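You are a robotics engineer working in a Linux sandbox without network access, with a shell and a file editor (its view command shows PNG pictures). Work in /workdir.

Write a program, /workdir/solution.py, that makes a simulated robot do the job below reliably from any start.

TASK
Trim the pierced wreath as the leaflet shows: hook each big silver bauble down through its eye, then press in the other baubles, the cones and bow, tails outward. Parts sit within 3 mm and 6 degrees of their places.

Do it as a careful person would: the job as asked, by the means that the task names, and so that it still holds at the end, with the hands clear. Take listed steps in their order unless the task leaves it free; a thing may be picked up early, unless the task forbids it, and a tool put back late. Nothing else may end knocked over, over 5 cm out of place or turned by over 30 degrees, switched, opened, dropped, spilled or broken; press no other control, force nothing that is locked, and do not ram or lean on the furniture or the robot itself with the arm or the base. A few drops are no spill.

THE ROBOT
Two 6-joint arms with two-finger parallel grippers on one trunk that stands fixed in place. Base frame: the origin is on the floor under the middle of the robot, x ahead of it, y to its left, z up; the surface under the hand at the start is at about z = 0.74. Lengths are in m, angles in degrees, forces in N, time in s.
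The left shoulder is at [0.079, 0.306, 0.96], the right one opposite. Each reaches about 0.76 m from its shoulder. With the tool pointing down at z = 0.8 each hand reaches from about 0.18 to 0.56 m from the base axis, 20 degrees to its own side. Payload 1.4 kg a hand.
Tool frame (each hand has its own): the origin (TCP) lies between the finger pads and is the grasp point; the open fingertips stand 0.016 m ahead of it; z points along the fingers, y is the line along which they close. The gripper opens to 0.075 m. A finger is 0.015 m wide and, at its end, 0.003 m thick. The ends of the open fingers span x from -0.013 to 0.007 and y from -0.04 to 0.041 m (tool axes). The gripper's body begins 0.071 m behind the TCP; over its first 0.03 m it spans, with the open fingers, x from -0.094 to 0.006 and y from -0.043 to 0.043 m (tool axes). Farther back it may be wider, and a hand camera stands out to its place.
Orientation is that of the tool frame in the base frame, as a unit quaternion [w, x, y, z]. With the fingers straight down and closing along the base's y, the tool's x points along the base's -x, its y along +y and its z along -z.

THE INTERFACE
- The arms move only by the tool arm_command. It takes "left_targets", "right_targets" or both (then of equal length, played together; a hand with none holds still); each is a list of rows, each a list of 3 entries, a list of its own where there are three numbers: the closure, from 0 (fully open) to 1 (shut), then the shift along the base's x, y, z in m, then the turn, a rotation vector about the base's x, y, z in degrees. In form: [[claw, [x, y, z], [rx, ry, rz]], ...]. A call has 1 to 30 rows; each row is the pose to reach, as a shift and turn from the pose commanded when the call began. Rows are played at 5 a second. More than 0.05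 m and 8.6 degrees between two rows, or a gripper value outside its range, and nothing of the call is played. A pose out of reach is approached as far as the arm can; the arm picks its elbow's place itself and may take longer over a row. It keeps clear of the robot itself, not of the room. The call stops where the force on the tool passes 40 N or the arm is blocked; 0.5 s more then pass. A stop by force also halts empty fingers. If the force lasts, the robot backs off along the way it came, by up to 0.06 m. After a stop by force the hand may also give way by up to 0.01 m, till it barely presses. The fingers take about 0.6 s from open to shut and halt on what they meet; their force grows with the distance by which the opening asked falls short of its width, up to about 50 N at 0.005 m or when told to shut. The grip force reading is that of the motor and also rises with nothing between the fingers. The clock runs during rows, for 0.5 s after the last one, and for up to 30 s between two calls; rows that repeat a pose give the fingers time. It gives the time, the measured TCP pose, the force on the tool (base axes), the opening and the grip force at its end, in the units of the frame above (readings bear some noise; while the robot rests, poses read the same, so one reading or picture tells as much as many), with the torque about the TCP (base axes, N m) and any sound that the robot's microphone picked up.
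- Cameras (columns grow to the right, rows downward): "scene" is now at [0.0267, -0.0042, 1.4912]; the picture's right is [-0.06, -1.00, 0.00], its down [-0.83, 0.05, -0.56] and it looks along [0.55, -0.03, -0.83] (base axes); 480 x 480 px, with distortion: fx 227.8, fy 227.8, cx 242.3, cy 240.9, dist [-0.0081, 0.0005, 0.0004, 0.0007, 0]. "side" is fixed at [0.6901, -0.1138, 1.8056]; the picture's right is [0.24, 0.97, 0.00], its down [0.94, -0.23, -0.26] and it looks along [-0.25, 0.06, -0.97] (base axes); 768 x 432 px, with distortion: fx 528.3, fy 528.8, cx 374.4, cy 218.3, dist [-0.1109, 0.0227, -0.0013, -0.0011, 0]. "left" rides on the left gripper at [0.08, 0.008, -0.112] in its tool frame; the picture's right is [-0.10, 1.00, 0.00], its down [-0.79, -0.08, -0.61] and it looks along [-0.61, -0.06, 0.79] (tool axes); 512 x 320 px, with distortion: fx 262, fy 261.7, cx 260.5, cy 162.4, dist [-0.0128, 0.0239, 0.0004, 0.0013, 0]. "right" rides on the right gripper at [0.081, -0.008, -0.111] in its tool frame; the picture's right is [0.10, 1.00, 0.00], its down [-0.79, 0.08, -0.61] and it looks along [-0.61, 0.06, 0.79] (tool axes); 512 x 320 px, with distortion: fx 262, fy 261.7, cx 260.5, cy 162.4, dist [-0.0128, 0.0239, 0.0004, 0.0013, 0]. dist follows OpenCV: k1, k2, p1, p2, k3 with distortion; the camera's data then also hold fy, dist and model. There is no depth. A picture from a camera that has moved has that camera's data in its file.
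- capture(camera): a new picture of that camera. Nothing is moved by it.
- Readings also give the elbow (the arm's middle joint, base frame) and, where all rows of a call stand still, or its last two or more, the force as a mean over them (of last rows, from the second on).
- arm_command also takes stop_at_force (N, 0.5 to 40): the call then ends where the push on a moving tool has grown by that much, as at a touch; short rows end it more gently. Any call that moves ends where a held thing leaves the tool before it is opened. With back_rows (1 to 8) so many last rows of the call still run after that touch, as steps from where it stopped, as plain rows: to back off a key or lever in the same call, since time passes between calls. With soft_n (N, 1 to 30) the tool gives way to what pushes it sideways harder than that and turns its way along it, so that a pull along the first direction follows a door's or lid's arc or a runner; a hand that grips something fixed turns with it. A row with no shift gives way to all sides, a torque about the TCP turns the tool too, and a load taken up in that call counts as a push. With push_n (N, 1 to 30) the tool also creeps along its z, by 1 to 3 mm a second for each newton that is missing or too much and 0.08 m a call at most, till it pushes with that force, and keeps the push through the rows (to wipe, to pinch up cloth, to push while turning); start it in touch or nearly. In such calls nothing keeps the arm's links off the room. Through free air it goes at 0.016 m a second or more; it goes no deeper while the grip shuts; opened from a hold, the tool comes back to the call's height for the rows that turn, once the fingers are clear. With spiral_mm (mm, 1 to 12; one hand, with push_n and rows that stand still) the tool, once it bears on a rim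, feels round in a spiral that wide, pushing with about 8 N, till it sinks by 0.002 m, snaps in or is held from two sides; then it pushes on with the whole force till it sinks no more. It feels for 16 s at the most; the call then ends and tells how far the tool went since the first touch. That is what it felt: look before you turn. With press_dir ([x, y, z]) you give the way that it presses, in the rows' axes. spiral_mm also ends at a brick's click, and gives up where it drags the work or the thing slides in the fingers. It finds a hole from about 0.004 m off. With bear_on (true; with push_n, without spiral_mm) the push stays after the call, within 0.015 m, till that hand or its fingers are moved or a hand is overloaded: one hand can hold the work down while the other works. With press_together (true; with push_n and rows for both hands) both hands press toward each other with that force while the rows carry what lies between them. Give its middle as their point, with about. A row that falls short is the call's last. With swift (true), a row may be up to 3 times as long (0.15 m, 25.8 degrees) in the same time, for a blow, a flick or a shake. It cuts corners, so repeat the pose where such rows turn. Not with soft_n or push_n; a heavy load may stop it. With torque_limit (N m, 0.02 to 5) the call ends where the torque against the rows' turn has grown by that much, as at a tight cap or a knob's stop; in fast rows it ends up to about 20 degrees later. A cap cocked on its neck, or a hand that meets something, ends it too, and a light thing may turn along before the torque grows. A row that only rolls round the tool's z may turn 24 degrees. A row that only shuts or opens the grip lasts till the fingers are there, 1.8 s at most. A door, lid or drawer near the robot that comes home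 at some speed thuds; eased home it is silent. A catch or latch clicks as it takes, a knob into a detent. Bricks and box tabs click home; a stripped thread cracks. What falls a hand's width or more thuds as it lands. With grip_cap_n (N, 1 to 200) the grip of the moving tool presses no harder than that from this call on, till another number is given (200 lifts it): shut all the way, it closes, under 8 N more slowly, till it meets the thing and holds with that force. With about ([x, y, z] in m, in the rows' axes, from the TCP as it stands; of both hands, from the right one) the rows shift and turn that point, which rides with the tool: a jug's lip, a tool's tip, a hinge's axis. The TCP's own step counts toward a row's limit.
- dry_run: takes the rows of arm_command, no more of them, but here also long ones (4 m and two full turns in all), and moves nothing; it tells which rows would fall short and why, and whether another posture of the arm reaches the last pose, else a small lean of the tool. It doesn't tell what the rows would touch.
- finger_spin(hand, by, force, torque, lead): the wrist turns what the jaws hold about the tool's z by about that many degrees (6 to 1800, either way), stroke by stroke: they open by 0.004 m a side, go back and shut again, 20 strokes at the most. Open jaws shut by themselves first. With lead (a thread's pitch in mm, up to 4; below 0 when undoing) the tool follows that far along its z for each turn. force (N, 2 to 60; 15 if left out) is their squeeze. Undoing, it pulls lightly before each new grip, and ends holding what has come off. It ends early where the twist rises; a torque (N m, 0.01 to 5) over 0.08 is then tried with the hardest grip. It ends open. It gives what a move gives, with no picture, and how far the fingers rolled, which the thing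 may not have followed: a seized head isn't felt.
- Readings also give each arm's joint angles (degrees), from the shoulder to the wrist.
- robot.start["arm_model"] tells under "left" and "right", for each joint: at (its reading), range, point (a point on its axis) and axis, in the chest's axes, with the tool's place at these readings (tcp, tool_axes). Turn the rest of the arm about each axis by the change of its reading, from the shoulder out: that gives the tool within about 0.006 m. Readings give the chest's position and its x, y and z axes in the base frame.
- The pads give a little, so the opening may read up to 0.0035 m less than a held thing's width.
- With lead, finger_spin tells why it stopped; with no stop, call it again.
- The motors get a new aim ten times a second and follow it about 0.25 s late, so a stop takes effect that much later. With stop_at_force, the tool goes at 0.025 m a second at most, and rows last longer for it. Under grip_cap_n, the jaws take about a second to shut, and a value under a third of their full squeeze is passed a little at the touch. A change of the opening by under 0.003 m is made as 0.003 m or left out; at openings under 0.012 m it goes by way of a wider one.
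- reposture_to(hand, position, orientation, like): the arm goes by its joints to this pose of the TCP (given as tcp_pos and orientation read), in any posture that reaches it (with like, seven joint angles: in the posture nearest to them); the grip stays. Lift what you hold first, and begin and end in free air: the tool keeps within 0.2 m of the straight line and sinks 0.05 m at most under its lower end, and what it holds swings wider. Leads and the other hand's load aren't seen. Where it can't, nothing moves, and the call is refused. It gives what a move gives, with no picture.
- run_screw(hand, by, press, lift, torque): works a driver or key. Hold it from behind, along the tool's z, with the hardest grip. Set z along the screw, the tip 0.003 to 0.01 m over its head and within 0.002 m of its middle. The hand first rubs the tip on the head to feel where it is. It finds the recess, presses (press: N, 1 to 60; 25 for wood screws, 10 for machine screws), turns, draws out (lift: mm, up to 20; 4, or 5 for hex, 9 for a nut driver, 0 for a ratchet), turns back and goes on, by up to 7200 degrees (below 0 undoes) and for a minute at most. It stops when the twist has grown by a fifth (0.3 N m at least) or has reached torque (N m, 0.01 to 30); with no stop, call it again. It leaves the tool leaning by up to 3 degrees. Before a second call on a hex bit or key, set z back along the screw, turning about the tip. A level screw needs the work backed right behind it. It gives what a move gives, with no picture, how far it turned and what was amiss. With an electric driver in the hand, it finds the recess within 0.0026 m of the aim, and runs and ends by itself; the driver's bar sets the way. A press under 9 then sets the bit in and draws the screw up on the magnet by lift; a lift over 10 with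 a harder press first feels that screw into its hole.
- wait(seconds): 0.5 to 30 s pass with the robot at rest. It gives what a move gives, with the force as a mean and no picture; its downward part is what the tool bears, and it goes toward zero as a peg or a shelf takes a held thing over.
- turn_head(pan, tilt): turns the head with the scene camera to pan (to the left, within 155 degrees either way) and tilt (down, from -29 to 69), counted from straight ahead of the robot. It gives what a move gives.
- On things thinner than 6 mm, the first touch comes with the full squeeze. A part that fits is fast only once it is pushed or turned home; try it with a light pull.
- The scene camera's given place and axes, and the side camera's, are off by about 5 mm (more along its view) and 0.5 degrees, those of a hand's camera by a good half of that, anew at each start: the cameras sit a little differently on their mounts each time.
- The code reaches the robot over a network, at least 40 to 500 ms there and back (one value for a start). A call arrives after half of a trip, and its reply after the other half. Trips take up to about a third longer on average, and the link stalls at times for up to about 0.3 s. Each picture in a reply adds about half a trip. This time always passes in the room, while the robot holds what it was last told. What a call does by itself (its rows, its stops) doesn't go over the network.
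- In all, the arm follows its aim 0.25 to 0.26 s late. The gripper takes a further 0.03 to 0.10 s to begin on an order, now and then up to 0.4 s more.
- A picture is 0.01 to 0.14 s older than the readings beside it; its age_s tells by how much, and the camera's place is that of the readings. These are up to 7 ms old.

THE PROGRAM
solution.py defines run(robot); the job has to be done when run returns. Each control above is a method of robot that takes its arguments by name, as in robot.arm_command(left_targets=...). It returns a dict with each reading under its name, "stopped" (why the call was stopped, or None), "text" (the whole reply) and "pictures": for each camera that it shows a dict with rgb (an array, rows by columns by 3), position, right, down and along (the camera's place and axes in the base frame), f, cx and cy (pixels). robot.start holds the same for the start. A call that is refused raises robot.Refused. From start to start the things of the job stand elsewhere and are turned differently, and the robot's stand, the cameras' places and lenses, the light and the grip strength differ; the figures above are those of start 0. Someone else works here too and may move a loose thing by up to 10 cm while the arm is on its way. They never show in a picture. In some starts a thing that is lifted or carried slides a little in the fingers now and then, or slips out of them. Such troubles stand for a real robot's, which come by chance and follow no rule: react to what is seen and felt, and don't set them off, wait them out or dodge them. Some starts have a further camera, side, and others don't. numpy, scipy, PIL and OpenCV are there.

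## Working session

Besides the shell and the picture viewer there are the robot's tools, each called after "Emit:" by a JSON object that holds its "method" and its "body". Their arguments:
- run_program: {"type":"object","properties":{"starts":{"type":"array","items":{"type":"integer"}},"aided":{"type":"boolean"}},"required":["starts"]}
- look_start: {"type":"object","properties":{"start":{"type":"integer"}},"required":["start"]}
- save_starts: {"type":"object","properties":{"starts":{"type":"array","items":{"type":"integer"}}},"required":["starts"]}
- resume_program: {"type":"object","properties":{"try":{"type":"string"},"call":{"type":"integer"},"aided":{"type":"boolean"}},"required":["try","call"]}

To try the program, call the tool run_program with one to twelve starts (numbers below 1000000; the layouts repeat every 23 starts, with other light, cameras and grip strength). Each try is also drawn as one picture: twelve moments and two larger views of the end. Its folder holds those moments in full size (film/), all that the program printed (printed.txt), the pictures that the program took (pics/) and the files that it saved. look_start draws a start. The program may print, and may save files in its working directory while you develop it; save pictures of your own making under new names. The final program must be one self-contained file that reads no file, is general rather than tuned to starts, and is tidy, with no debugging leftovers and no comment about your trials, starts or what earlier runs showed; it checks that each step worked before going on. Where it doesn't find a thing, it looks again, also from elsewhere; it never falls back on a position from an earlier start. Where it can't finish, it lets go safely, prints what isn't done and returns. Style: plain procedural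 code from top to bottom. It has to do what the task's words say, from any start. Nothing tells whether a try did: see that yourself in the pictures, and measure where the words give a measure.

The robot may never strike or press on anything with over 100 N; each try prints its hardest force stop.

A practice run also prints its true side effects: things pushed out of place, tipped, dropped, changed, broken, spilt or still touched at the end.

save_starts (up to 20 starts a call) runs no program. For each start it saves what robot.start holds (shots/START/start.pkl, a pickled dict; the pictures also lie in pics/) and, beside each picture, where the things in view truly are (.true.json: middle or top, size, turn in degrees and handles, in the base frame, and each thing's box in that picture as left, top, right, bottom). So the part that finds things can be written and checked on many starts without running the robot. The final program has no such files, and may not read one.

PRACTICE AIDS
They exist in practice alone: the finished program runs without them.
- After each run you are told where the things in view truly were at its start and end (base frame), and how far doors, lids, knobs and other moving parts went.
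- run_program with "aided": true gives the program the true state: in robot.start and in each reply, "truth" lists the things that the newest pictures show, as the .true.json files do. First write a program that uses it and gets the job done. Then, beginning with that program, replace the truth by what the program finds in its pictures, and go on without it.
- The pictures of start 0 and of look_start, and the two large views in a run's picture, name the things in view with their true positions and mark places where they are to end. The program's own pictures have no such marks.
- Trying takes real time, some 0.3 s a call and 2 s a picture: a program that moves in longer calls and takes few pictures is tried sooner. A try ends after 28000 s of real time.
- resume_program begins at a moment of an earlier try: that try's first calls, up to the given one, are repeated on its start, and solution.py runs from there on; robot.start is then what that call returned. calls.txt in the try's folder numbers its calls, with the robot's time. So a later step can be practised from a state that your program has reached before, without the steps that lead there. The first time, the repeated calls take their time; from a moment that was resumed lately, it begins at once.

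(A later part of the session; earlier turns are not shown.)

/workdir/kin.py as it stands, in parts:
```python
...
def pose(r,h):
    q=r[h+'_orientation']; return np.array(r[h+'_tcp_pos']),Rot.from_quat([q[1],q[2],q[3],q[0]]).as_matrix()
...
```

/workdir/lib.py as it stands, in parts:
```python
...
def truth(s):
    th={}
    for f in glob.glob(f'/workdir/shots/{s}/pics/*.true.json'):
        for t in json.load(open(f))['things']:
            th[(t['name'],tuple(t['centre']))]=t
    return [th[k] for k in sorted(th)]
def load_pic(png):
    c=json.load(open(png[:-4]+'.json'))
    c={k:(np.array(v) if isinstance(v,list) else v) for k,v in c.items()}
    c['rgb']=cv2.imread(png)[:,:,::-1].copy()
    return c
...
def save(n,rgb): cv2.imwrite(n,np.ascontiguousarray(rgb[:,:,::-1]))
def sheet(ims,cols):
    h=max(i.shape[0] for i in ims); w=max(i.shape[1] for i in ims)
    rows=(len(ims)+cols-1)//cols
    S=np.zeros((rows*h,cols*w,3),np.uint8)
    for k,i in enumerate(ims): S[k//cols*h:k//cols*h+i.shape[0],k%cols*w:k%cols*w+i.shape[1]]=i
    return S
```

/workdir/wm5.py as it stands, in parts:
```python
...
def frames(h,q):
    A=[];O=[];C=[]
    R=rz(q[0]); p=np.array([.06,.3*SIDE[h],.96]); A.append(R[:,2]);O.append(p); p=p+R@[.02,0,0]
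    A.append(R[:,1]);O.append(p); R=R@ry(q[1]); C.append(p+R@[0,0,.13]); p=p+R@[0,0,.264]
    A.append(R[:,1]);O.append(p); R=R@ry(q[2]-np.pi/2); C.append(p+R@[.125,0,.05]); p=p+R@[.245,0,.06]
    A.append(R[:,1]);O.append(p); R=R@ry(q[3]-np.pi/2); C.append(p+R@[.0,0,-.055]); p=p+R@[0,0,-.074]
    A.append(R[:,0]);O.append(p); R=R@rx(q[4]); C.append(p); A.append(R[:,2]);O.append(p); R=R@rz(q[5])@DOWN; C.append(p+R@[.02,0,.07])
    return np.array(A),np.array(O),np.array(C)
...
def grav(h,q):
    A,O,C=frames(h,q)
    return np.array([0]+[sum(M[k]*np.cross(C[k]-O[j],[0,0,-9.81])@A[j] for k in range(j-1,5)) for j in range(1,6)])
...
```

View /workdir/v/a.png

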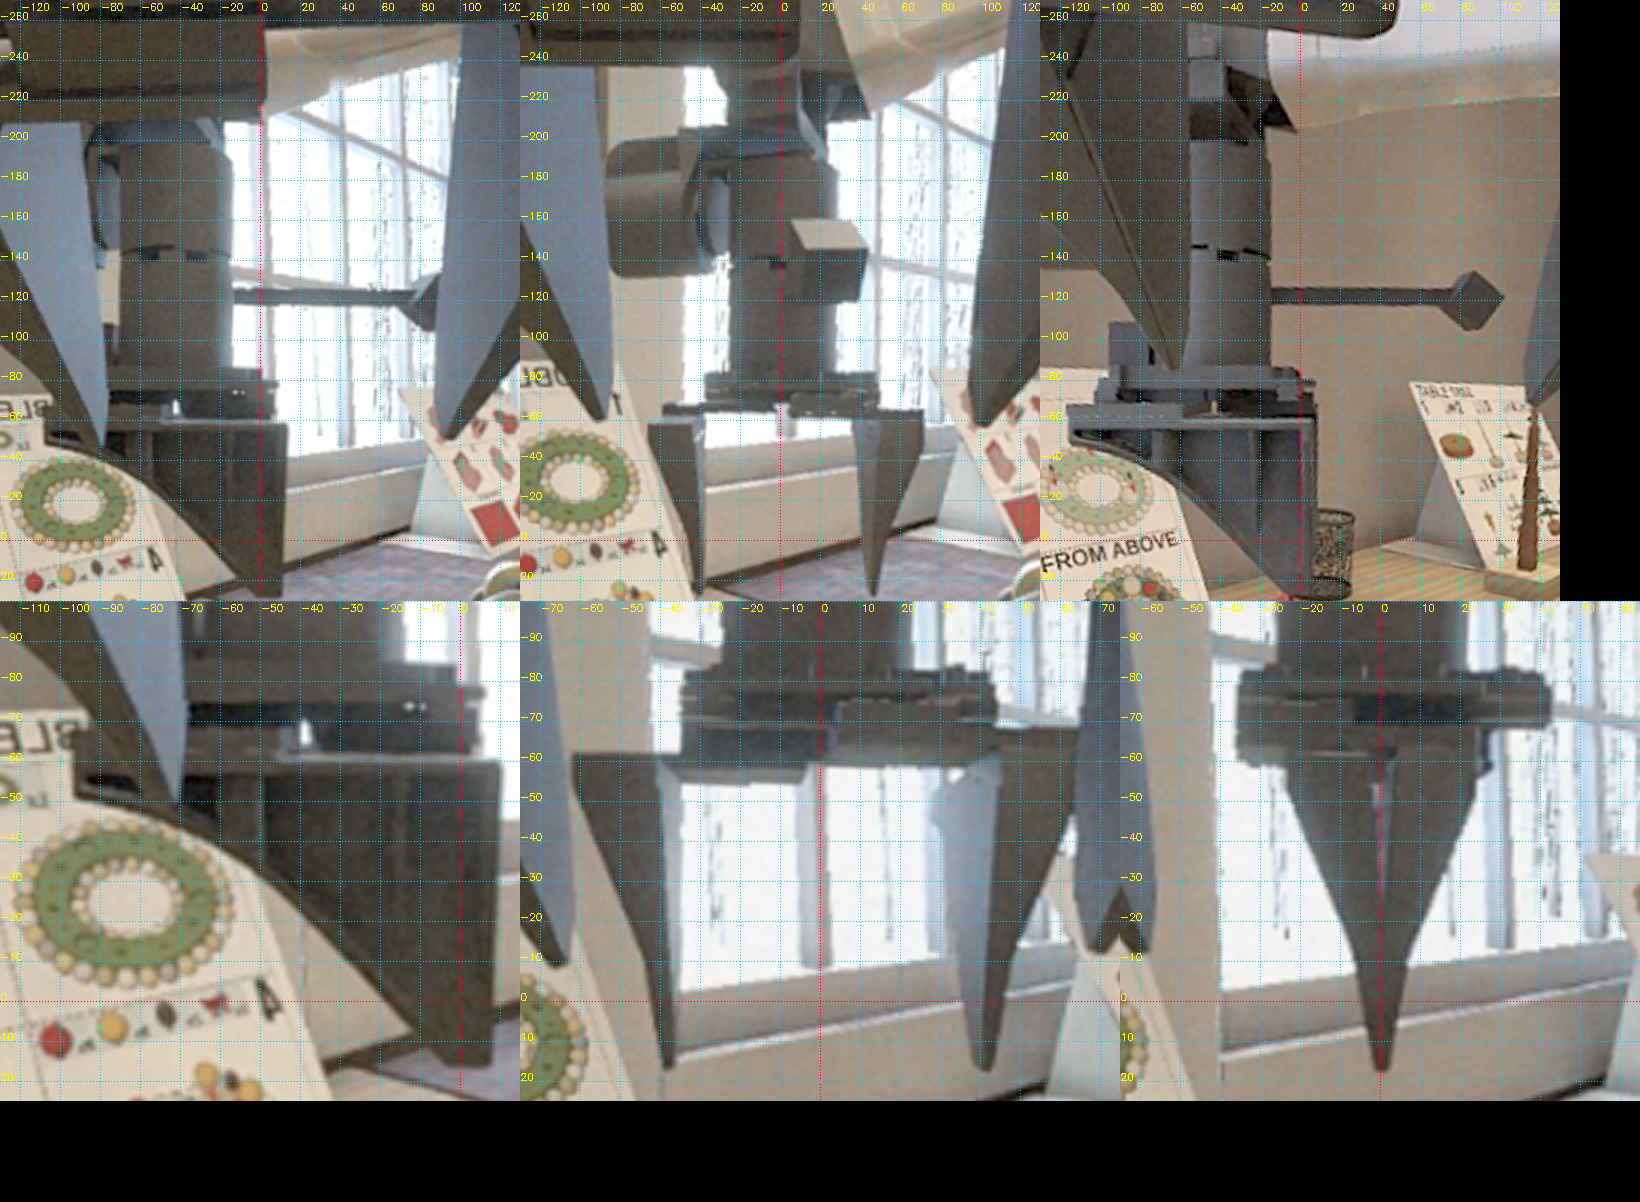

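```bash
cd /workdir; cat > fr.py <<'E'
from lib import *; from kin import *
from wm5 import frames,grav
np.set_printoptions(precision=2,suppress=True,linewidth=200)
def jac(h,q):
    A,O,C=frames(h,q); p,R=fk(h,q); return np.vstack([np.cross(A,p-O).T,A.T])
for f in('005_start0','005_start5','007_start4','007_start8','007_start17'):
    log=pickle.load(open(f'runs/{f}/log.pkl','rb'))
    log=[l[-4:] for l in log if not(isinstance(l[0],str) and l[0]=='pic')]
    for h in SIDE:
        E=[];T=[];M=[];Gs=[];H=[];prev=None
        for qc,r,n,hold in log:
            q=ik(h,*pose(r,h))
            if prev is not None and np.abs(qc[h]-pc).max()>0:
                E.append((qc[h]-q)/D); T.append(jac(h,q).T@np.r_[r[h+'_wrist_force'],r[h+'_ft_torque']]); M.append((q-prev)/D); Gs.append(grav(h,q));H.append(hold)
            prev=q;pc=qc[h]
        E,T,M,Gs,H=map(np.array,(E,T,M,Gs,H))
        kp=[];out=[]
        for j in range(6):
            A=np.c_[E[:,j]*D,np.ones(len(E))]; kp.append(np.linalg.lstsq(A,T[:,j],rcond=None)[0][0])
            m=(np.abs(M[:,j])>.3)&((H>0)|(H.max()==0)); sg=np.sign(M[m,j]); g=Gs[m,j]
            A=np.c_[sg,np.ones(m.sum())] if j not in(1,2) else np.c_[sg,np.ones(m.sum()),sg*(np.abs(g)-5)/5]
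            x=np.linalg.lstsq(A,E[m,j],rcond=None)[0]; out.append(str(x)+'~%.2f'%np.std(E[m,j]-A@x))
        print(f,h,'kp',np.array(kp),' '.join(out))
E
python3 fr.py
```

```text
005_start0 left kp [-33.56  17.81 -98.07  33.3   -7.45  -3.09] [ 0.35 -0.02]~0.14 [ 0.7  -0.06  0.59]~0.52 [ 0.78 -0.38 -1.52]~0.71 [1.01 0.12]~0.49 [0.7 0.1]~0.30 [ 0.93 -0.07]~0.41
005_start0 right kp [ -37.74   19.69 -102.75   28.77   -7.09   -3.26] [ 0.27 -0.02]~0.13 [ 0.99 -0.03  0.25]~0.26 [ 0.8  -0.12 -0.91]~0.66 [ 0.91 -0.04]~0.43 [0.87 0.03]~0.30 [ 0.96 -0.01]~0.39
005_start5 left kp [-37.65  16.07 -91.49  27.55  -7.98  -2.61] [0.32 0.05]~0.15 [ 0.51 -0.05  0.66]~0.65 [ 0.82 -0.35  0.47]~0.52 [0.95 0.08]~0.57 [ 0.82 -0.05]~0.27 [ 0.8  -0.04]~0.33
005_start5 right kp [ -32.32   16.97 -108.62   26.34   -8.38   -2.7 ] [0.36 0.02]~0.17 [ 0.62 -0.08  0.45]~0.71 [ 0.87 -0.13 -0.82]~0.54 [ 0.98 -0.01]~0.47 [ 0.85 -0.  ]~0.33 [0.73 0.01]~0.36
007_start4 left kp [-42.32  29.77 -92.62  46.16  -1.81  -5.08] [0.33 0.01]~0.17 [ 0.88 -0.13  0.42]~0.29 [ 0.79 -0.19  2.84]~0.55 [ 0.69 -0.08]~0.50 [ 0.64 -0.01]~0.24 [ 0.54 -0.04]~0.33
007_start4 right kp [-22.63  16.65 -94.72  34.04  -1.77  -3.32] [0.21 0.03]~0.19 [0.85 0.17 0.07]~0.60 [ 0.9  -0.09  0.66]~0.46 [ 0.61 -0.13]~0.48 [ 0.77 -0.02]~0.20 [ 0.67 -0.05]~0.15
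007_start8 left kp [ -48.39   34.57 -101.4    52.95   -0.02   -5.81] [0.25 0.09]~0.17 [ 0.74 -0.06  0.37]~0.38 [ 0.85 -0.2   0.03]~0.53 [ 0.63 -0.02]~0.52 [ 0.67 -0.01]~0.16 [ 0.73 -0.19]~0.23
007_start8 right kp [ -47.08   24.5  -104.55   43.31   -0.73   -7.11] [0.33 0.04]~0.13 [ 1.53 -0.11 -0.34]~0.63 [ 1.08 -0.27 -2.66]~0.71 [ 0.79 -0.04]~0.51 [ 0.67 -0.11]~0.45 [0.62 0.02]~0.18
007_start17 left kp [ -45.12   28.48 -110.81   42.93   -0.04   -6.74] [0.34 0.01]~0.18 [ 0.86 -0.08  0.2 ]~0.64 [ 0.93 -0.17  1.97]~0.34 [ 0.68 -0.03]~0.57 [0.71 0.  ]~0.20 [0.52 0.03]~0.18
007_start17 right kp [ -35.22   18.32 -108.7    39.91   -2.71   -5.11] [ 0.22 -0.02]~0.17 [ 0.77 -0.09  0.51]~0.38 [ 0.68 -0.16  0.55]~0.58 [ 0.6  -0.07]~0.60 [ 0.73 -0.01]~0.18 [0.65 0.03]~0.17
```

```bash
cd /workdir; ls; cat kin.py; cat dev.py; cat vis0.py
```

```text
__pycache__
cal17.pkl
cal22.pkl
cal4.pkl
cal8.pkl
dev.py
fr.py
gr.py
kin.py
lib.py
pics
runs
shots
solution.py
start0
summ.py
up.py
v
vis0.py
wm1.py
wm2.py
wm3.py
wm4.py
wm5.py
wm6.py
wreath_mean.npy
wviews.pkl
import numpy as np
from scipy.spatial.transform import Rotation as Rot
DOWN=np.diag([-1.,1,-1])
SIDE={'left':1.,'right':-1.}
def rx(a): c,s=np.cos(a),np.sin(a); return np.array([[1,0,0],[0,c,-s],[0,s,c]])
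def ry(a): c,s=np.cos(a),np.sin(a); return np.array([[c,0,s],[0,1,0],[-s,0,c]])
def rz(a): c,s=np.cos(a),np.sin(a); return np.array([[c,-s,0],[s,c,0],[0,0,1]])
D=np.pi/180
FORE=np.hypot(.245,.06); FA=np.arctan2(.06,.245)
def fk(h,q):
    # q: yaw, shoulder, elbow, wrist pitch, wrist side, roll (rad)
    R=rz(q[0]); p=np.array([.06,.3*SIDE[h],.96])+R@[.02,0,0]
    R=R@ry(q[1]); p=p+R@[0,0,.264]
    R=R@ry(q[2]-np.pi/2); p=p+R@[.245,0,.06]
    R=R@ry(q[3]-np.pi/2); p=p+R@[0,0,-.074]
    R=R@rx(q[4])@rz(q[5])@DOWN
    return p+R@[.044,0,.1663],R
def ik(h,p,R):
    W=np.asarray(p)-R@[.044,0,.1663]-[.06,.3*SIDE[h],.96]
    a=np.arctan2(W[1],W[0])
    M=rz(-a)@R@DOWN
    q5=np.arcsin(np.clip(-M[1,2],-1,1)); pit=np.arctan2(M[0,2],M[2,2]); q6=np.arctan2(M[1,0],M[1,1])
    r=np.hypot(W[0],W[1])-.02+.074*np.sin(pit); z=W[2]+.074*np.cos(pit)
    c=(r*r+z*z-.264**2-FORE**2)/(2*.264*FORE)
    if abs(c)>1: return None
    b=np.arccos(c); q2=np.arctan2(r,z)-np.arctan2(FORE*np.sin(b),.264+FORE*c); q3=b+FA
    return np.array([a,q2,q3,pit+np.pi-q2-q3,q5,q6])
def joints(r,h):
    q=np.array(r[h+'_joint angles'])*D; s=SIDE[h]
    return np.array([-s*q[0],q[1],q[3],q[4],s*(q[5]-np.pi/2),s*q[6]])
def pose(r,h):
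    q=r[h+'_orientation']; return np.array(r[h+'_tcp_pos']),Rot.from_quat([q[1],q[2],q[3],q[0]]).as_matrix()
def rv(R): return Rot.from_matrix(R).as_rotvec()
def vr(w): return Rot.from_rotvec(w).as_matrix()
def tilt(yaw,t,side=0,roll=0): return rz(yaw*D)@ry(-t*D)@rx(side*D)@rz(roll*D)@DOWN
from kin import *
import pickle
LIM=np.array([[-140,140],[-85,115],[46,172],[-86,86],[-86,86],[-116,116]])*D
CAM={'left':(np.array([.0801,.0077,-.111]),vr(np.array([-28.5,-31.47,91.7])*D)),'right':(np.array([.0801,-.0077,-.1114]),vr(np.array([-30.6,-27.75,81.1])*D))}
def ok(q): return q is not None and np.all(q>LIM[:,0]) and np.all(q<LIM[:,1])
class Bot:
    def __init__(s,robot):
        s.r=robot; s.last=robot.start
        s.cmd={h:pose(robot.start,h) for h in SIDE}; s.qc={h:ik(h,*s.cmd[h]) for h in SIDE}
        s.claw={h:0 for h in SIDE}; s.log=[]
    def goq(s,qs,n=None,hold=1,claw=None,**kw):
        if n is None:
            n=1
            for h,q in qs.items():
                p,R=fk(h,q); n=max(n,int(max(np.linalg.norm(p-s.cmd[h][0])/0.03,np.abs(q-s.qc[h]).sum()/D/12,np.linalg.norm(rv(R@s.cmd[h][1].T))/D/6))+1)
        if n>26:
            s.goq({h:(q+s.qc[h])/2 for h,q in qs.items()},hold=0); return s.goq(qs,hold=hold,claw=claw,**kw)
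        a={}
        for h,q in qs.items():
            rows=[]
            if claw is not None: s.claw[h]=claw
            for k in list(range(1,n+1))+[n]*hold:
                p,R=fk(h,s.qc[h]+(q-s.qc[h])*k/n); rows.append([s.claw[h],list(p-s.cmd[h][0]),list(rv(R@s.cmd[h][1].T)/D)])
            a[h+'_targets']=rows; s.cmd[h]=(p,R); s.qc[h]=q.copy()
        r=s.r.arm_command(**a,**kw); r.pop('pictures',None); s.last=r
        s.log.append(('move',{h:s.qc[h].copy() for h in SIDE},r,n,hold))
        if r['stopped']: print('STOP',r['stopped'])
        for k in r:
            if 'out of reach' in k: print(k,r[k])
        return r
    def go(s,h,p,R,**kw):
        q=ik(h,np.array(p),R)
        if not ok(q): print('unreachable',h,p,q if q is None else q/D); return None
        return s.goq({h:q},**kw)
    def cap(s,h,tag=''):
        r=s.r.capture(camera=h); c=r['pictures'][h]
        s.log.append(('pic',h,tag,c,s.last,r.get('truth')))
        return c
    def view(s,h,P,dist,t,roll=0,side=0,ang=22,zmin=0.80):
        P=np.array(P); yaw=np.arctan2(P[1]-.3*SIDE[h],P[0]-.06)/D
        R=tilt(yaw,t,side,roll); d=R@[-np.sin(ang*D),0,np.cos(ang*D)]
        p=P-d*dist-R@CAM[h][0]
        q=ik(h,p,R)
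        if not ok(q) or p[2]<zmin or (p+R@[-.094,0,-.071])[2]<zmin or (p+R@[.1,0,-.1])[2]<zmin: return None
        return q
    def dump(s): pickle.dump(s.log,open('log.pkl','wb'))
import numpy as np, cv2
from kin import *
class Cam:
    def __init__(s,c,R=None,p=None):
        s.K=np.array([[c['f'],0,c['cx']],[0,c.get('fy',c['f']),c['cy']],[0,0,1.]]); s.dist=np.array(c.get('dist',np.zeros(5)),float)
        M=np.stack([c['right'],c['down'],c['along']],1); u,_,v=np.linalg.svd(M)
        s.R=u@v if R is None else R; s.p=np.array(c['position'],float) if p is None else p
        s.rgb=c['rgb']; s.lg=np.log(c['rgb'].astype(np.float32)+12)
    def proj(s,P,R=None,p=None):
        d=(P-(s.p if p is None else p))@(s.R if R is None else R)
        z=np.maximum(d[...,2],1e-3); x=np.clip(d[...,0]/z,-2,2); y=np.clip(d[...,1]/z,-2,2)
        k1,k2,p1,p2,k3=s.dist; r2=x*x+y*y; g=1+r2*(k1+r2*k2)
        return np.stack([s.K[0,0]*(x*g+2*p1*x*y+p2*(r2+2*x*x))+s.K[0,2],s.K[1,1]*(y*g+p1*(r2+2*y*y)+2*p2*x*y)+s.K[1,2]],-1)
    def ray(s,uv):
        uv=np.asarray(uv,float); n=cv2.undistortPoints(uv.reshape(-1,1,2),s.K,s.dist).reshape(uv.shape)
        d=np.concatenate([n,np.ones_like(n[...,:1])],-1)@s.R.T
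        return d/np.linalg.norm(d,axis=-1,keepdims=True)
    def inside(s,uv,m=3): return (uv[...,0]>m)&(uv[...,1]>m)&(uv[...,0]<s.rgb.shape[1]-1-m)&(uv[...,1]<s.rgb.shape[0]-1-m)
def sample(im,uv):
    sh=uv.shape[:-1]; uv=uv.astype(np.float32).reshape(sh[0],-1,2)
    o=cv2.remap(im,uv[...,0],uv[...,1],cv2.INTER_LINEAR,borderMode=cv2.BORDER_REPLICATE)
    return o.reshape(sh+im.shape[2:])
ANG=dict(bow=-90,r1=-56,r2=-124,d1=-28.3,d2=-151.6,d3=82.7,h1=-9,h2=-171,h3=101.7,g1=12.6,g2=167.6,c1=34,c2=145.5,r3=55.2,g3=123.8)
G=dict(Ro=.137,Ri=.086,rho=.003,R=.1113,rd=.0175,rm=.0052,rc=.0023,rh=.0013,ch=.0016,**ANG)
def holepos(k,G=G): return G['R']*np.array([np.cos(G[k]*D),np.sin(G[k]*D),0])
def contour(eye,G,ids=None):
    """points, outward-from-top-face normals' helper points, weights; eye in the wreath frame"""
    P=[];T=[];W=[];K=[]
    for R,sg,n in((G['Ro'],1,180),(G['Ri'],-1,120)):
        a=np.arange(n)*2*np.pi/n; e=np.stack([np.cos(a),np.sin(a),0*a],1)
        c=e*(R-sg*G['rho'])-[0,0,G['rho']]; v=eye-c
        el=np.arctan2(-sg*(v*e).sum(1),v[:,2])   # >0: wall hidden
        t=np.where(el>0,np.pi/2-el,0.9)
        p=c+G['rho']*(e*(sg*np.sin(t))[:,None]+np.cos(t)[:,None]*[0,0,1])
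        P.append(p);T.append(np.cross([0,0,1],e)*sg);W.append(np.where(el>0.15,1,.3));K.append(np.zeros(n))
    for k in ANG:
        r={'d':G['rd'],'r':G['rm'],'g':G['rm'],'c':G['rc'],'b':G['rc'],'h':G['rh']}[k[0]]
        n={'d':32,'r':16,'g':16}.get(k[0],8); ch=0 if k[0]=='d' else G['ch']
        a=np.arange(n)*2*np.pi/n; e=np.stack([np.cos(a),np.sin(a),0*a],1); c=holepos(k,G)
        p=c+e*r-[0,0,ch]
        v=eye-p; hid=(v*e).sum(1)>v[:,2]
        p=np.where(hid[:,None],c+e*(r+ch),p)
        P.append(p);T.append(-np.cross([0,0,1],e));W.append(np.full(n,1. if n>8 else .7));K.append(np.full(n,{32:1,16:2,8:3}[n]))
    return np.vstack(P),np.vstack(T),np.concatenate(W),np.concatenate(K)
def green(lg): return lg[...,1]-0.75*lg[...,0]-0.25*lg[...,2]
def measure(cam,R,p,rng,G=G,small=True):
    P,T,W,K=contour(p,G)
    uv=cam.proj(P,R,p); t=cam.proj(P+T*1e-4,R,p)-uv; t/=np.linalg.norm(t,axis=1,keepdims=True)+1e-12
    n=np.stack([-t[:,1],t[:,0]],1)   # away from the top face
    s=np.arange(-rng-2,rng+2.01,.5)
    pr=sum(sample(cam.lg,uv[:,None]+n[:,None]*s[None,:,None]+t[:,None]*o) for o in(-.7,0,.7))/3
    pr=np.exp(pr)
    a=(pr[:,:-8]+pr[:,1:-7]+pr[:,2:-6]+pr[:,3:-5])/4; b=(pr[:,8:]+pr[:,7:-1]+pr[:,6:-2]+pr[:,5:-3])/4
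    s=s[4:-4]
    ga=green(np.log(a)); ref=a.mean((1,2),keepdims=True)
    st=np.where((K==0)[:,None],np.linalg.norm((a-b)/ref,axis=2)/1.7,(a-b).mean(2)/ref[...,0])
    sc=np.minimum(st,.3+st*.1)*(ga>0.06)*np.exp(-.5*(s/rng)**2)
    sc[:,1:-1]*=(st[:,1:-1]>=st[:,2:])&(st[:,1:-1]>=st[:,:-2]); sc[:,[0,-1]]=0
    j=np.clip(sc.argmax(1),1,len(s)-2); i=np.arange(len(j))
    y0,y1,y2=st[i,j-1],st[i,j],st[i,j+1]
    off=s[j]+.25*(y0-y2)/np.minimum(y0-2*y1+y2,-1e-6)
    good=cam.inside(uv,4)&(sc[i,j]>.05)&((P-p)@R[:,2]>.04)&((K<3)|small)
    idx=np.nonzero(good)[0]
    return idx,(uv+n*off[:,None])[idx],n[idx],(W*np.minimum(y1/.2,1))[idx],P[idx],K[idx]
def refine(cam,R,p,ranges=(12,8,5,3,2,2),prior=(0.02,3*D),G=G):
    R0,p0=R,p
    for rng in ranges:
        idx,uv,n,w,P,K=measure(cam,R,p,rng,G,rng<4)
        for it in range(4):
            r=((cam.proj(P,R,p)-uv)*n).sum(1)
            J=np.stack([((cam.proj(P,vr(e[:3])@R,p+e[3:])-uv)*n).sum(1)-r for e in np.eye(6)*1e-5],1)/1e-5
            ww=w/(1+(r/(rng/4))**2)/0.7**2
            L=np.diag([prior[1]**-2]*3+[prior[0]**-2]*3); H=J.T@(J*ww[:,None])+L
            dx=-np.linalg.solve(H,J.T@(ww*r)+L@np.r_[rv(R@R0.T),p-p0])
            R=vr(dx[:3])@R;p=p+dx[3:]
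    return R,p,H,(idx,uv,n,w,K,r)
def coarse(cam,R,p,yaws=np.arange(-8,8.1,1)):
    res=.002; u=np.arange(-.21,.21,res); X,Y=np.meshgrid(u,u); P=np.stack([X,Y,0*X],-1)
    uv=cam.proj(P,R,p); lg=sample(cam.lg,uv); ins=cam.inside(uv)&((P-p)@R[:,2]>.04)
    lum=lg.mean(2); gm=(green(lg)>.08)&ins
    gm&=lum>np.median(lum[gm])-.35
    f=np.where(gm,1,-.5*ins).astype(np.float32)
    r=np.hypot(X,Y)[30:-30,30:-30]; t=((r>.087)&(r<.136)).astype(np.float32); t=t-.5*(1-t)*((r>.07)&(r<.15))
    cc=cv2.matchTemplate(f,t.astype(np.float32),cv2.TM_CCORR); j,i=np.unravel_index(cc.argmax(),cc.shape)
    return R,p-[(i-30)*res,(j-30)*res,0]
def spin(cam,R,p,yaws):
    a=np.arange(0,360,.5)*D; rr=np.arange(.095,.128,.001)
    P=np.stack([np.outer(np.cos(a),rr),np.outer(np.sin(a),rr),np.zeros((len(a),len(rr)))],-1)
    uv=cam.proj(P,R,p); lg=sample(cam.lg,uv); lum=lg.mean(2)
    okk=(cam.inside(uv)&(green(lg)>.03)).mean(1)>.6
    f=np.clip(np.percentile(lum,75,axis=1)-lum[:,12:21].mean(1),0,.5)*okk
    t=np.zeros(len(a))
    for k in ANG:
        d=np.abs((a/D-ANG[k]+180)%360-180)
        t+={'r':1,'g':1,'c':.4,'b':.4,'h':.1,'d':0}[k[0]]*(np.exp(-.5*(d/1.6)**2)-.4*np.exp(-.5*(d/4)**2))
    sc=[f@np.roll(t,int(round(y*2))) for y in yaws]; y=yaws[int(np.argmax(sc))]
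    return rz(-y*D)@R,rz(-y*D)@p
def locate(cam,Rw,pw):
    R,p=Rw.T@cam.R,Rw.T@(cam.p-pw)
    R,p=coarse(cam,R,p)
    R,p,H,m=refine(cam,R,p,(14,9,6))
    R,p=spin(cam,R,p,np.arange(-10,10.1,.5))
    return refine(cam,R,p,(6,4,3,2,2))
```

```bash
cd /workdir; cat lib.py; cat wm5.py | head -80; cat wm6.py; cat gr.py; cat solution.py
```

```text
import json,glob,pickle,numpy as np,cv2
def load_start(s): return pickle.load(open(f'/workdir/shots/{s}/start.pkl','rb'))
def truth(s):
    th={}
    for f in glob.glob(f'/workdir/shots/{s}/pics/*.true.json'):
        for t in json.load(open(f))['things']:
            th[(t['name'],tuple(t['centre']))]=t
    return [th[k] for k in sorted(th)]
def load_pic(png):
    c=json.load(open(png[:-4]+'.json'))
    c={k:(np.array(v) if isinstance(v,list) else v) for k,v in c.items()}
    c['rgb']=cv2.imread(png)[:,:,::-1].copy()
    return c
def project(c,P):
    P=np.asarray(P,float); d=P-c['position']
    z=d@c['along']; x=d@c['right']/z; y=d@c['down']/z
    k1,k2,p1,p2,k3=c.get('dist',np.zeros(5)); r2=x*x+y*y
    g=1+k1*r2+k2*r2*r2+k3*r2**3
    xd=x*g+2*p1*x*y+p2*(r2+2*x*x); yd=y*g+p1*(r2+2*y*y)+2*p2*x*y
    return np.stack([c['f']*xd+c['cx'],c.get('fy',c['f'])*yd+c['cy']],-1)
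def ray(c,uv):
    uv=np.asarray(uv,float)
    K=np.array([[c['f'],0,c['cx']],[0,c.get('fy',c['f']),c['cy']],[0,0,1]])
    n=cv2.undistortPoints(uv.reshape(-1,1,2),K,np.array(c['dist'],float)).reshape(uv.shape)
    d=n[...,:1]*c['right']+n[...,1:]*c['down']+c['along']
    return d/np.linalg.norm(d,axis=-1,keepdims=True)
def hit(c,uv,z):
    d=ray(c,uv); return c['position']+d*((z-c['position'][2])/d[...,2:])
def ortho(c,x0,x1,y0,y1,z,res):
    xs=np.arange(x1,x0,-res); ys=np.arange(y1,y0,-res)
    X,Y=np.meshgrid(xs,ys,indexing='ij')
    uv=project(c,np.stack([X,Y,np.full_like(X,z)],-1)).astype(np.float32)
    return cv2.remap(c['rgb'],uv[...,0],uv[...,1],cv2.INTER_CUBIC)
def save(n,rgb): cv2.imwrite(n,np.ascontiguousarray(rgb[:,:,::-1]))
def sheet(ims,cols):
    h=max(i.shape[0] for i in ims); w=max(i.shape[1] for i in ims)
    rows=(len(ims)+cols-1)//cols
    S=np.zeros((rows*h,cols*w,3),np.uint8)
    for k,i in enumerate(ims): S[k//cols*h:k//cols*h+i.shape[0],k%cols*w:k%cols*w+i.shape[1]]=i
    return S
from lib import *; from vis0 import *; from dev import CAM
from scipy.optimize import least_squares
np.set_printoptions(precision=2,suppress=True,linewidth=200)
S,G=pickle.load(open('wviews.pkl','rb'))
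def frames(h,q):
    A=[];O=[];C=[]
    R=rz(q[0]); p=np.array([.06,.3*SIDE[h],.96]); A.append(R[:,2]);O.append(p); p=p+R@[.02,0,0]
    A.append(R[:,1]);O.append(p); R=R@ry(q[1]); C.append(p+R@[0,0,.13]); p=p+R@[0,0,.264]
    A.append(R[:,1]);O.append(p); R=R@ry(q[2]-np.pi/2); C.append(p+R@[.125,0,.05]); p=p+R@[.245,0,.06]
    A.append(R[:,1]);O.append(p); R=R@ry(q[3]-np.pi/2); C.append(p+R@[.0,0,-.055]); p=p+R@[0,0,-.074]
    A.append(R[:,0]);O.append(p); R=R@rx(q[4]); C.append(p); A.append(R[:,2]);O.append(p); R=R@rz(q[5])@DOWN; C.append(p+R@[.02,0,.07])
    return np.array(A),np.array(O),np.array(C)
M=np.array([1.47,.98,.47,.4,.75])
def grav(h,q):
    A,O,C=frames(h,q)
    return np.array([0]+[sum(M[k]*np.cross(C[k]-O[j],[0,0,-9.81])@A[j] for k in range(j-1,5)) for j in range(1,6)])
for s in S:
    cam=Cam(s['c']); h=s['h']; R=cam.R@CAM[h][1].T; p=cam.p-R@CAM[h][0]
    s['q']=ik(h,p,R); s['g']=grav(h,s['q']); s['lag']=s['qc']-s['q']
    s['Rt']=s['RW']@s['R']; s['pt']=s['RW']@s['p']+s['W']
def model(x,s,use):
    h=s['h']; o=x[5:].reshape(2,-1)[0 if h=='left' else 1]
    dq=o[:6]*D+(o[12:18]*D*s['g']/[1,6,5,1,.5,.15] if 'g' in use else 0)+(o[18:24]*D*np.clip(s['lag']/(D*np.array([.4,1.3,.9,.9,.7,.85])),-1,1) if 'b' in use else 0)+(o[24:30]*D*np.tanh(s['g']/.05) if 's' in use else 0)
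    p,R=fk(h,s['q']+dq)
    pc=p+R@(CAM[h][0]+o[6:9]*1e-3); Rc=R@vr(o[9:12]*D)@CAM[h][1]
    Rw=rz(x[3]*D); pt=Rw@s['RW']@s['p']*(1+x[4]*.01)+s['W']+x[:3]*1e-3
    return np.r_[(pc-pt)*1e3,rv(Rc@(Rw@s['Rt']).T)/D]
if __name__=='__main__':
  for st in(4,8,17,22):
    T=[s for s in S if s['s']==st]
    for use in('','g','gb','gbs'):
        sig=np.r_[1,1,3,.5,1,np.tile(np.r_[[1.5]*6,[3]*3,[.4]*3,[1]*18],2)]
        f=lambda x:np.r_[np.concatenate([model(x,s,use)/[1,1,1,.2,.2,.2] for s in T]),x/sig]
        o=least_squares(f,np.zeros(65),loss='soft_l1'); r=np.array([model(o.x,s,use) for s in T])
        print(st,use,'mad',np.median(np.abs(r),0)*1.48,'w',o.x[:5])
        if use in('gbs',):
            for k in o.x[5:].reshape(2,-1): print('   off',k[:6],'mnt',k[6:12],'g',k[13:18],'b',k[18:24],'s',k[27:])
from wm5 import *
def model(x,s,use):
    h=s['h']; o=x[5:].reshape(2,-1)[0 if h=='left' else 1]
    dq=o[:6]*D+(o[12:18]*D*s['g']/[1,6,5,1,.5,.15] if 'g' in use else 0)+(o[18:24]*D*np.clip(s['lag']/(D*np.array([.4,1.3,.9,.9,.7,.85])),-1,1) if 'b' in use else 0)
    p,R=fk(h,s['q']+dq)
    b=np.array([.06,.3*SIDE[h],.92])
    if 't' in use: Rb=vr(np.r_[o[27:29],0]*D); p=b+Rb@(p-b); R=Rb@R
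    if 'p' in use: p=p+o[24:27]*1e-3
    pc=p+R@(CAM[h][0]+o[6:9]*1e-3); Rc=R@vr(o[9:12]*D)@CAM[h][1]
    Rw=rz(x[3]*D); pt=Rw@s['RW']@s['p']*(.112/.1113+x[4]*.01)+s['W']+x[:3]*1e-3-[0,0,.001]
    return np.r_[(pc-pt)*1e3,rv(Rc@(Rw@s['Rt']).T)/D]
for st in(4,8,17,22):
    T=[s for s in S if s['s']==st]
    for use in('gbp','gbpt'):
        sig=np.r_[.3,.3,.3,.3,.5,np.tile(np.r_[[2]*6,[3]*3,[.4]*3,[1]*12,[10]*3,1,1],2)]
        def f(x):
            r=np.concatenate([model(x,s,use)/[.6,.6,.6,.1,.1,.1] for s in T]); return np.r_[r/(1+r*r/4)**.25,x/sig]
        o=least_squares(f,np.zeros(63),max_nfev=12); r=np.array([model(o.x,s,use) for s in T])
        print(st,use,'mad',np.median(np.abs(r),0)*1.48,'w',o.x[:5],o.cost)
        for k in o.x[5:].reshape(2,-1): print('   off',k[:6],'mnt',k[6:12],'g',k[13:18],'b',k[18:24],'base',k[24:])
    pickle.dump(o.x,open(f'cal{st}.pkl','wb'))
from wm5 import *
X=pickle.load(open('cal17.pkl','rb'))
def true_tool(h,q,qc):
    o=X[5:].reshape(2,-1)[0 if h=='left' else 1]
    dq=o[:6]*D+o[12:18]*D*grav(h,q)/[1,6,5,1,.5,.15]+o[18:24]*D*np.clip((qc-q)/(D*np.array([.4,1.3,.9,.9,.7,.85])),-1,1)
    p,R=fk(h,q+dq); b=np.array([.06,.3*SIDE[h],.92]); Rb=vr(np.r_[o[27:29],0]*D); p=b+Rb@(p-b)+o[24:27]*1e-3; R=Rb@R
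    return p,R,p+R@(CAM[h][0]+o[6:9]*1e-3),R@vr(o[9:12]*D)@CAM[h][1]
log=pickle.load(open('runs/008_start17/log.pkl','rb'))
V=[]
for i,l in enumerate(log):
    if l[0]=='move': qc=l[1]
    if l[0]=='pic':
        o=l[1]; h=o if l[2]=='own' else [k for k in SIDE if k!=o][0]
        _,_,pc,Rc=true_tool(o,ik(o,*pose(l[4],o)),qc[o]); p,R,_,_=true_tool(h,ik(h,*pose(l[4],h)),qc[h])
        cam=Cam(l[3],R.T@Rc,R.T@(pc-p)); V.append((cam,l[4][h+'_finger_gap'],l[2],h))
def ortho(cam,ax,val,ur,zr,res):
    u=np.arange(*ur,res); z=np.arange(*zr,res); U,Z=np.meshgrid(u,z)
    P=np.stack([U,0*U+val,Z] if ax=='y' else [0*U+val,U,Z],-1)
    uv=cam.proj(P).astype(np.float32); im=cv2.remap(cam.rgb,uv[...,0],uv[...,1],cv2.INTER_CUBIC)
    im=(255*(im/255.)**.6).astype(np.uint8)
    g=0.02 if res>.0003 else .01
    for k in np.arange(-.3,.3,g):
        x=int(round((k-ur[0])/res)); y=int(round((k-zr[0])/res)); col=(255,0,0) if abs(k)<1e-6 else (0,200,255)
        if 0<=x<len(u): im[::3,x]=col; cv2.putText(im,'%d'%round(k*1000),(x+1,10),0,.33,(255,255,0))
        if 0<=y<len(z): im[y,::3]=col; cv2.putText(im,'%d'%round(k*1000),(0,y-1),0,.33,(255,255,0))
    return im
if __name__=='__main__':
    for i,v in enumerate(V): print(i,v[3],v[2],v[1],v[0].p*1000)
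    save('v/a.png',sheet([(255*(V[i][0].rgb/255.)**.7).astype(np.uint8) for i in(0,1,2,3,4,6)],3))
import sys; sys.path.insert(0,'/workdir')
from dev import *
def run(robot):
    b=Bot(robot)
    home={h:ik(h,np.array([.3,.42*SIDE[h],.96]),tilt(0,0)) for h in SIDE}
    b.goq(home)
    for o,h in(('right','left'),('left','right')):
        s=SIDE[h]
        P=np.array([.42,.07*s,.97])
        b.go(h,P+[0,0,-.05],tilt(-30*s,0))
        for d,t in((.33,60),(.25,60)):
            q=b.view(o,P,d,t,ang=24); print(q/D); b.goq({o:q},hold=2)
            for claw in((0,) if d>.3 else (0,.5,1)):
                for roll in(-100,-55,-10,35,80,110):
                    b.go(h,P+[0,0,-.05 if d>.3 else -.02],tilt(-30*s,0,0,roll*s),hold=3,claw=claw); b.cap(o,'grip')
                    if roll==80: b.cap(h,'own')
        b.goq(home,claw=0)
    b.dump()
```

View /workdir/start0/pics/000_side.png

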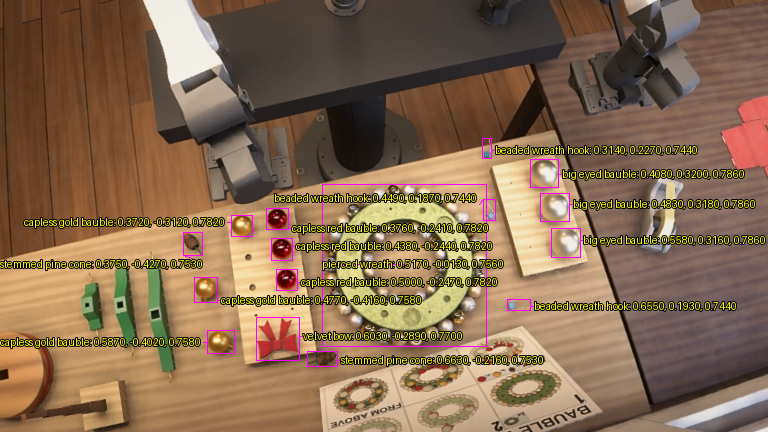

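```bash
cd /workdir; python3 -c "
from lib import *
for t in truth(17): print(t)
"; ls runs; ls runs/004_start0/pics | head -30; ls v
```

```text
{'name': 'beaded wreath hook', 'centre': [0.228, 0.335, 0.744], 'size': [0.014, 0.017, 0.044], 'yaw': -56.0, 'tilt': 90, 'foot_top_z': [0.733, 0.755]}
{'name': 'beaded wreath hook', 'centre': [0.328, 0.389, 0.744], 'size': [0.014, 0.017, 0.044], 'yaw': -12.0, 'tilt': 90, 'foot_top_z': [0.733, 0.755], 'box': [253, 50, 288, 68]}
{'name': 'beaded wreath hook', 'centre': [0.555, 0.201, 0.744], 'size': [0.014, 0.017, 0.044], 'yaw': -94.0, 'tilt': 90, 'foot_top_z': [0.733, 0.755]}
{'name': 'big eyed bauble', 'centre': [0.296, 0.31, 0.786], 'size': [0.057, 0.057, 0.076], 'yaw': -149.0, 'tilt': 114, 'foot_top_z': [0.745, 0.828], 'box': [158, 23, 220, 87]}
{'name': 'big eyed bauble', 'centre': [0.371, 0.31, 0.786], 'size': [0.057, 0.057, 0.076], 'yaw': -149.0, 'tilt': 114, 'foot_top_z': [0.745, 0.828], 'box': [182, 91, 235, 144]}
{'name': 'big eyed bauble', 'centre': [0.446, 0.31, 0.786], 'size': [0.057, 0.057, 0.076], 'yaw': -149.0, 'tilt': 114, 'foot_top_z': [0.745, 0.828], 'box': [200, 143, 247, 189]}
{'name': 'capless gold bauble', 'centre': [0.343, -0.435, 0.758], 'size': [0.042, 0.042, 0.053], 'yaw': 100.0, 'tilt': 58, 'foot_top_z': [0.721, 0.795]}
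{'name': 'capless gold bauble', 'centre': [0.348, -0.323, 0.782], 'size': [0.042, 0.042, 0.053], 'yaw': -88.0, 'tilt': 0, 'foot_top_z': [0.756, 0.809]}
{'name': 'capless gold bauble', 'centre': [0.397, -0.401, 0.758], 'size': [0.042, 0.042, 0.053], 'yaw': 136.0, 'tilt': 58, 'foot_top_z': [0.726, 0.79]}
{'name': 'capless red bauble', 'centre': [0.283, -0.253, 0.782], 'size': [0.042, 0.042, 0.053], 'yaw': -88.0, 'tilt': 0, 'foot_top_z': [0.756, 0.809]}
{'name': 'capless red bauble', 'centre': [0.393, -0.18, 0.758], 'size': [0.042, 0.042, 0.053], 'yaw': 88.0, 'tilt': 58, 'foot_top_z': [0.719, 0.797]}
{'name': 'capless red bauble', 'centre': [0.501, -0.376, 0.759], 'size': [0.042, 0.042, 0.053], 'yaw': 146.0, 'tilt': 72, 'foot_top_z': [0.728, 0.79]}
{'name': 'pierced wreath', 'centre': [0.411, 0.006, 0.756], 'size': [0.333, 0.332, 0.033], 'yaw': -88.0, 'tilt': 0, 'foot_top_z': [0.74, 0.773], 'box': [-5, 43, 142, 230]}
{'name': 'stemmed pine cone', 'centre': [0.227, -0.258, 0.753], 'size': [0.027, 0.026, 0.06], 'yaw': 8.0, 'tilt': 90, 'foot_top_z': [0.74, 0.766]}
{'name': 'stemmed pine cone', 'centre': [0.466, -0.318, 0.778], 'size': [0.027, 0.026, 0.06], 'yaw': -88.0, 'tilt': 0, 'foot_top_z': [0.748, 0.808]}
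{'name': 'velvet bow', 'centre': [0.655, -0.294, 0.754], 'size': [0.078, 0.073, 0.045], 'yaw': 148.0, 'tilt': 26, 'foot_top_z': [0.718, 0.79]}
002_start1
004_start0
005_start0
005_start5
006_start22
007_start17
007_start4
007_start8
008_start17
000_left.json
000_left.png
000_right.json
000_right.png
000_scene.json
000_scene.png
000_side.json
000_side.png
003_left.json
003_left.png
006_left.json
006_left.png
008_left.json
008_left.png
010_left.json
010_left.png
015_right.json
015_right.png
018_right.json
018_right.png
a.png
b.png
```

```bash
cd /workdir; python3 -c "
from lib import *
import glob
fs=sorted(glob.glob('runs/004_start0/pics/0[01][3568 0]_*t.png'))
fs=[f for f in fs if '000_' not in f]
print(fs)
save('v/a.png',sheet([load_pic(f)['rgb'] for f in fs],3))
"
```

```text
['runs/004_start0/pics/003_left.png', 'runs/004_start0/pics/006_left.png', 'runs/004_start0/pics/008_left.png', 'runs/004_start0/pics/010_left.png', 'runs/004_start0/pics/015_right.png', 'runs/004_start0/pics/018_right.png']
```

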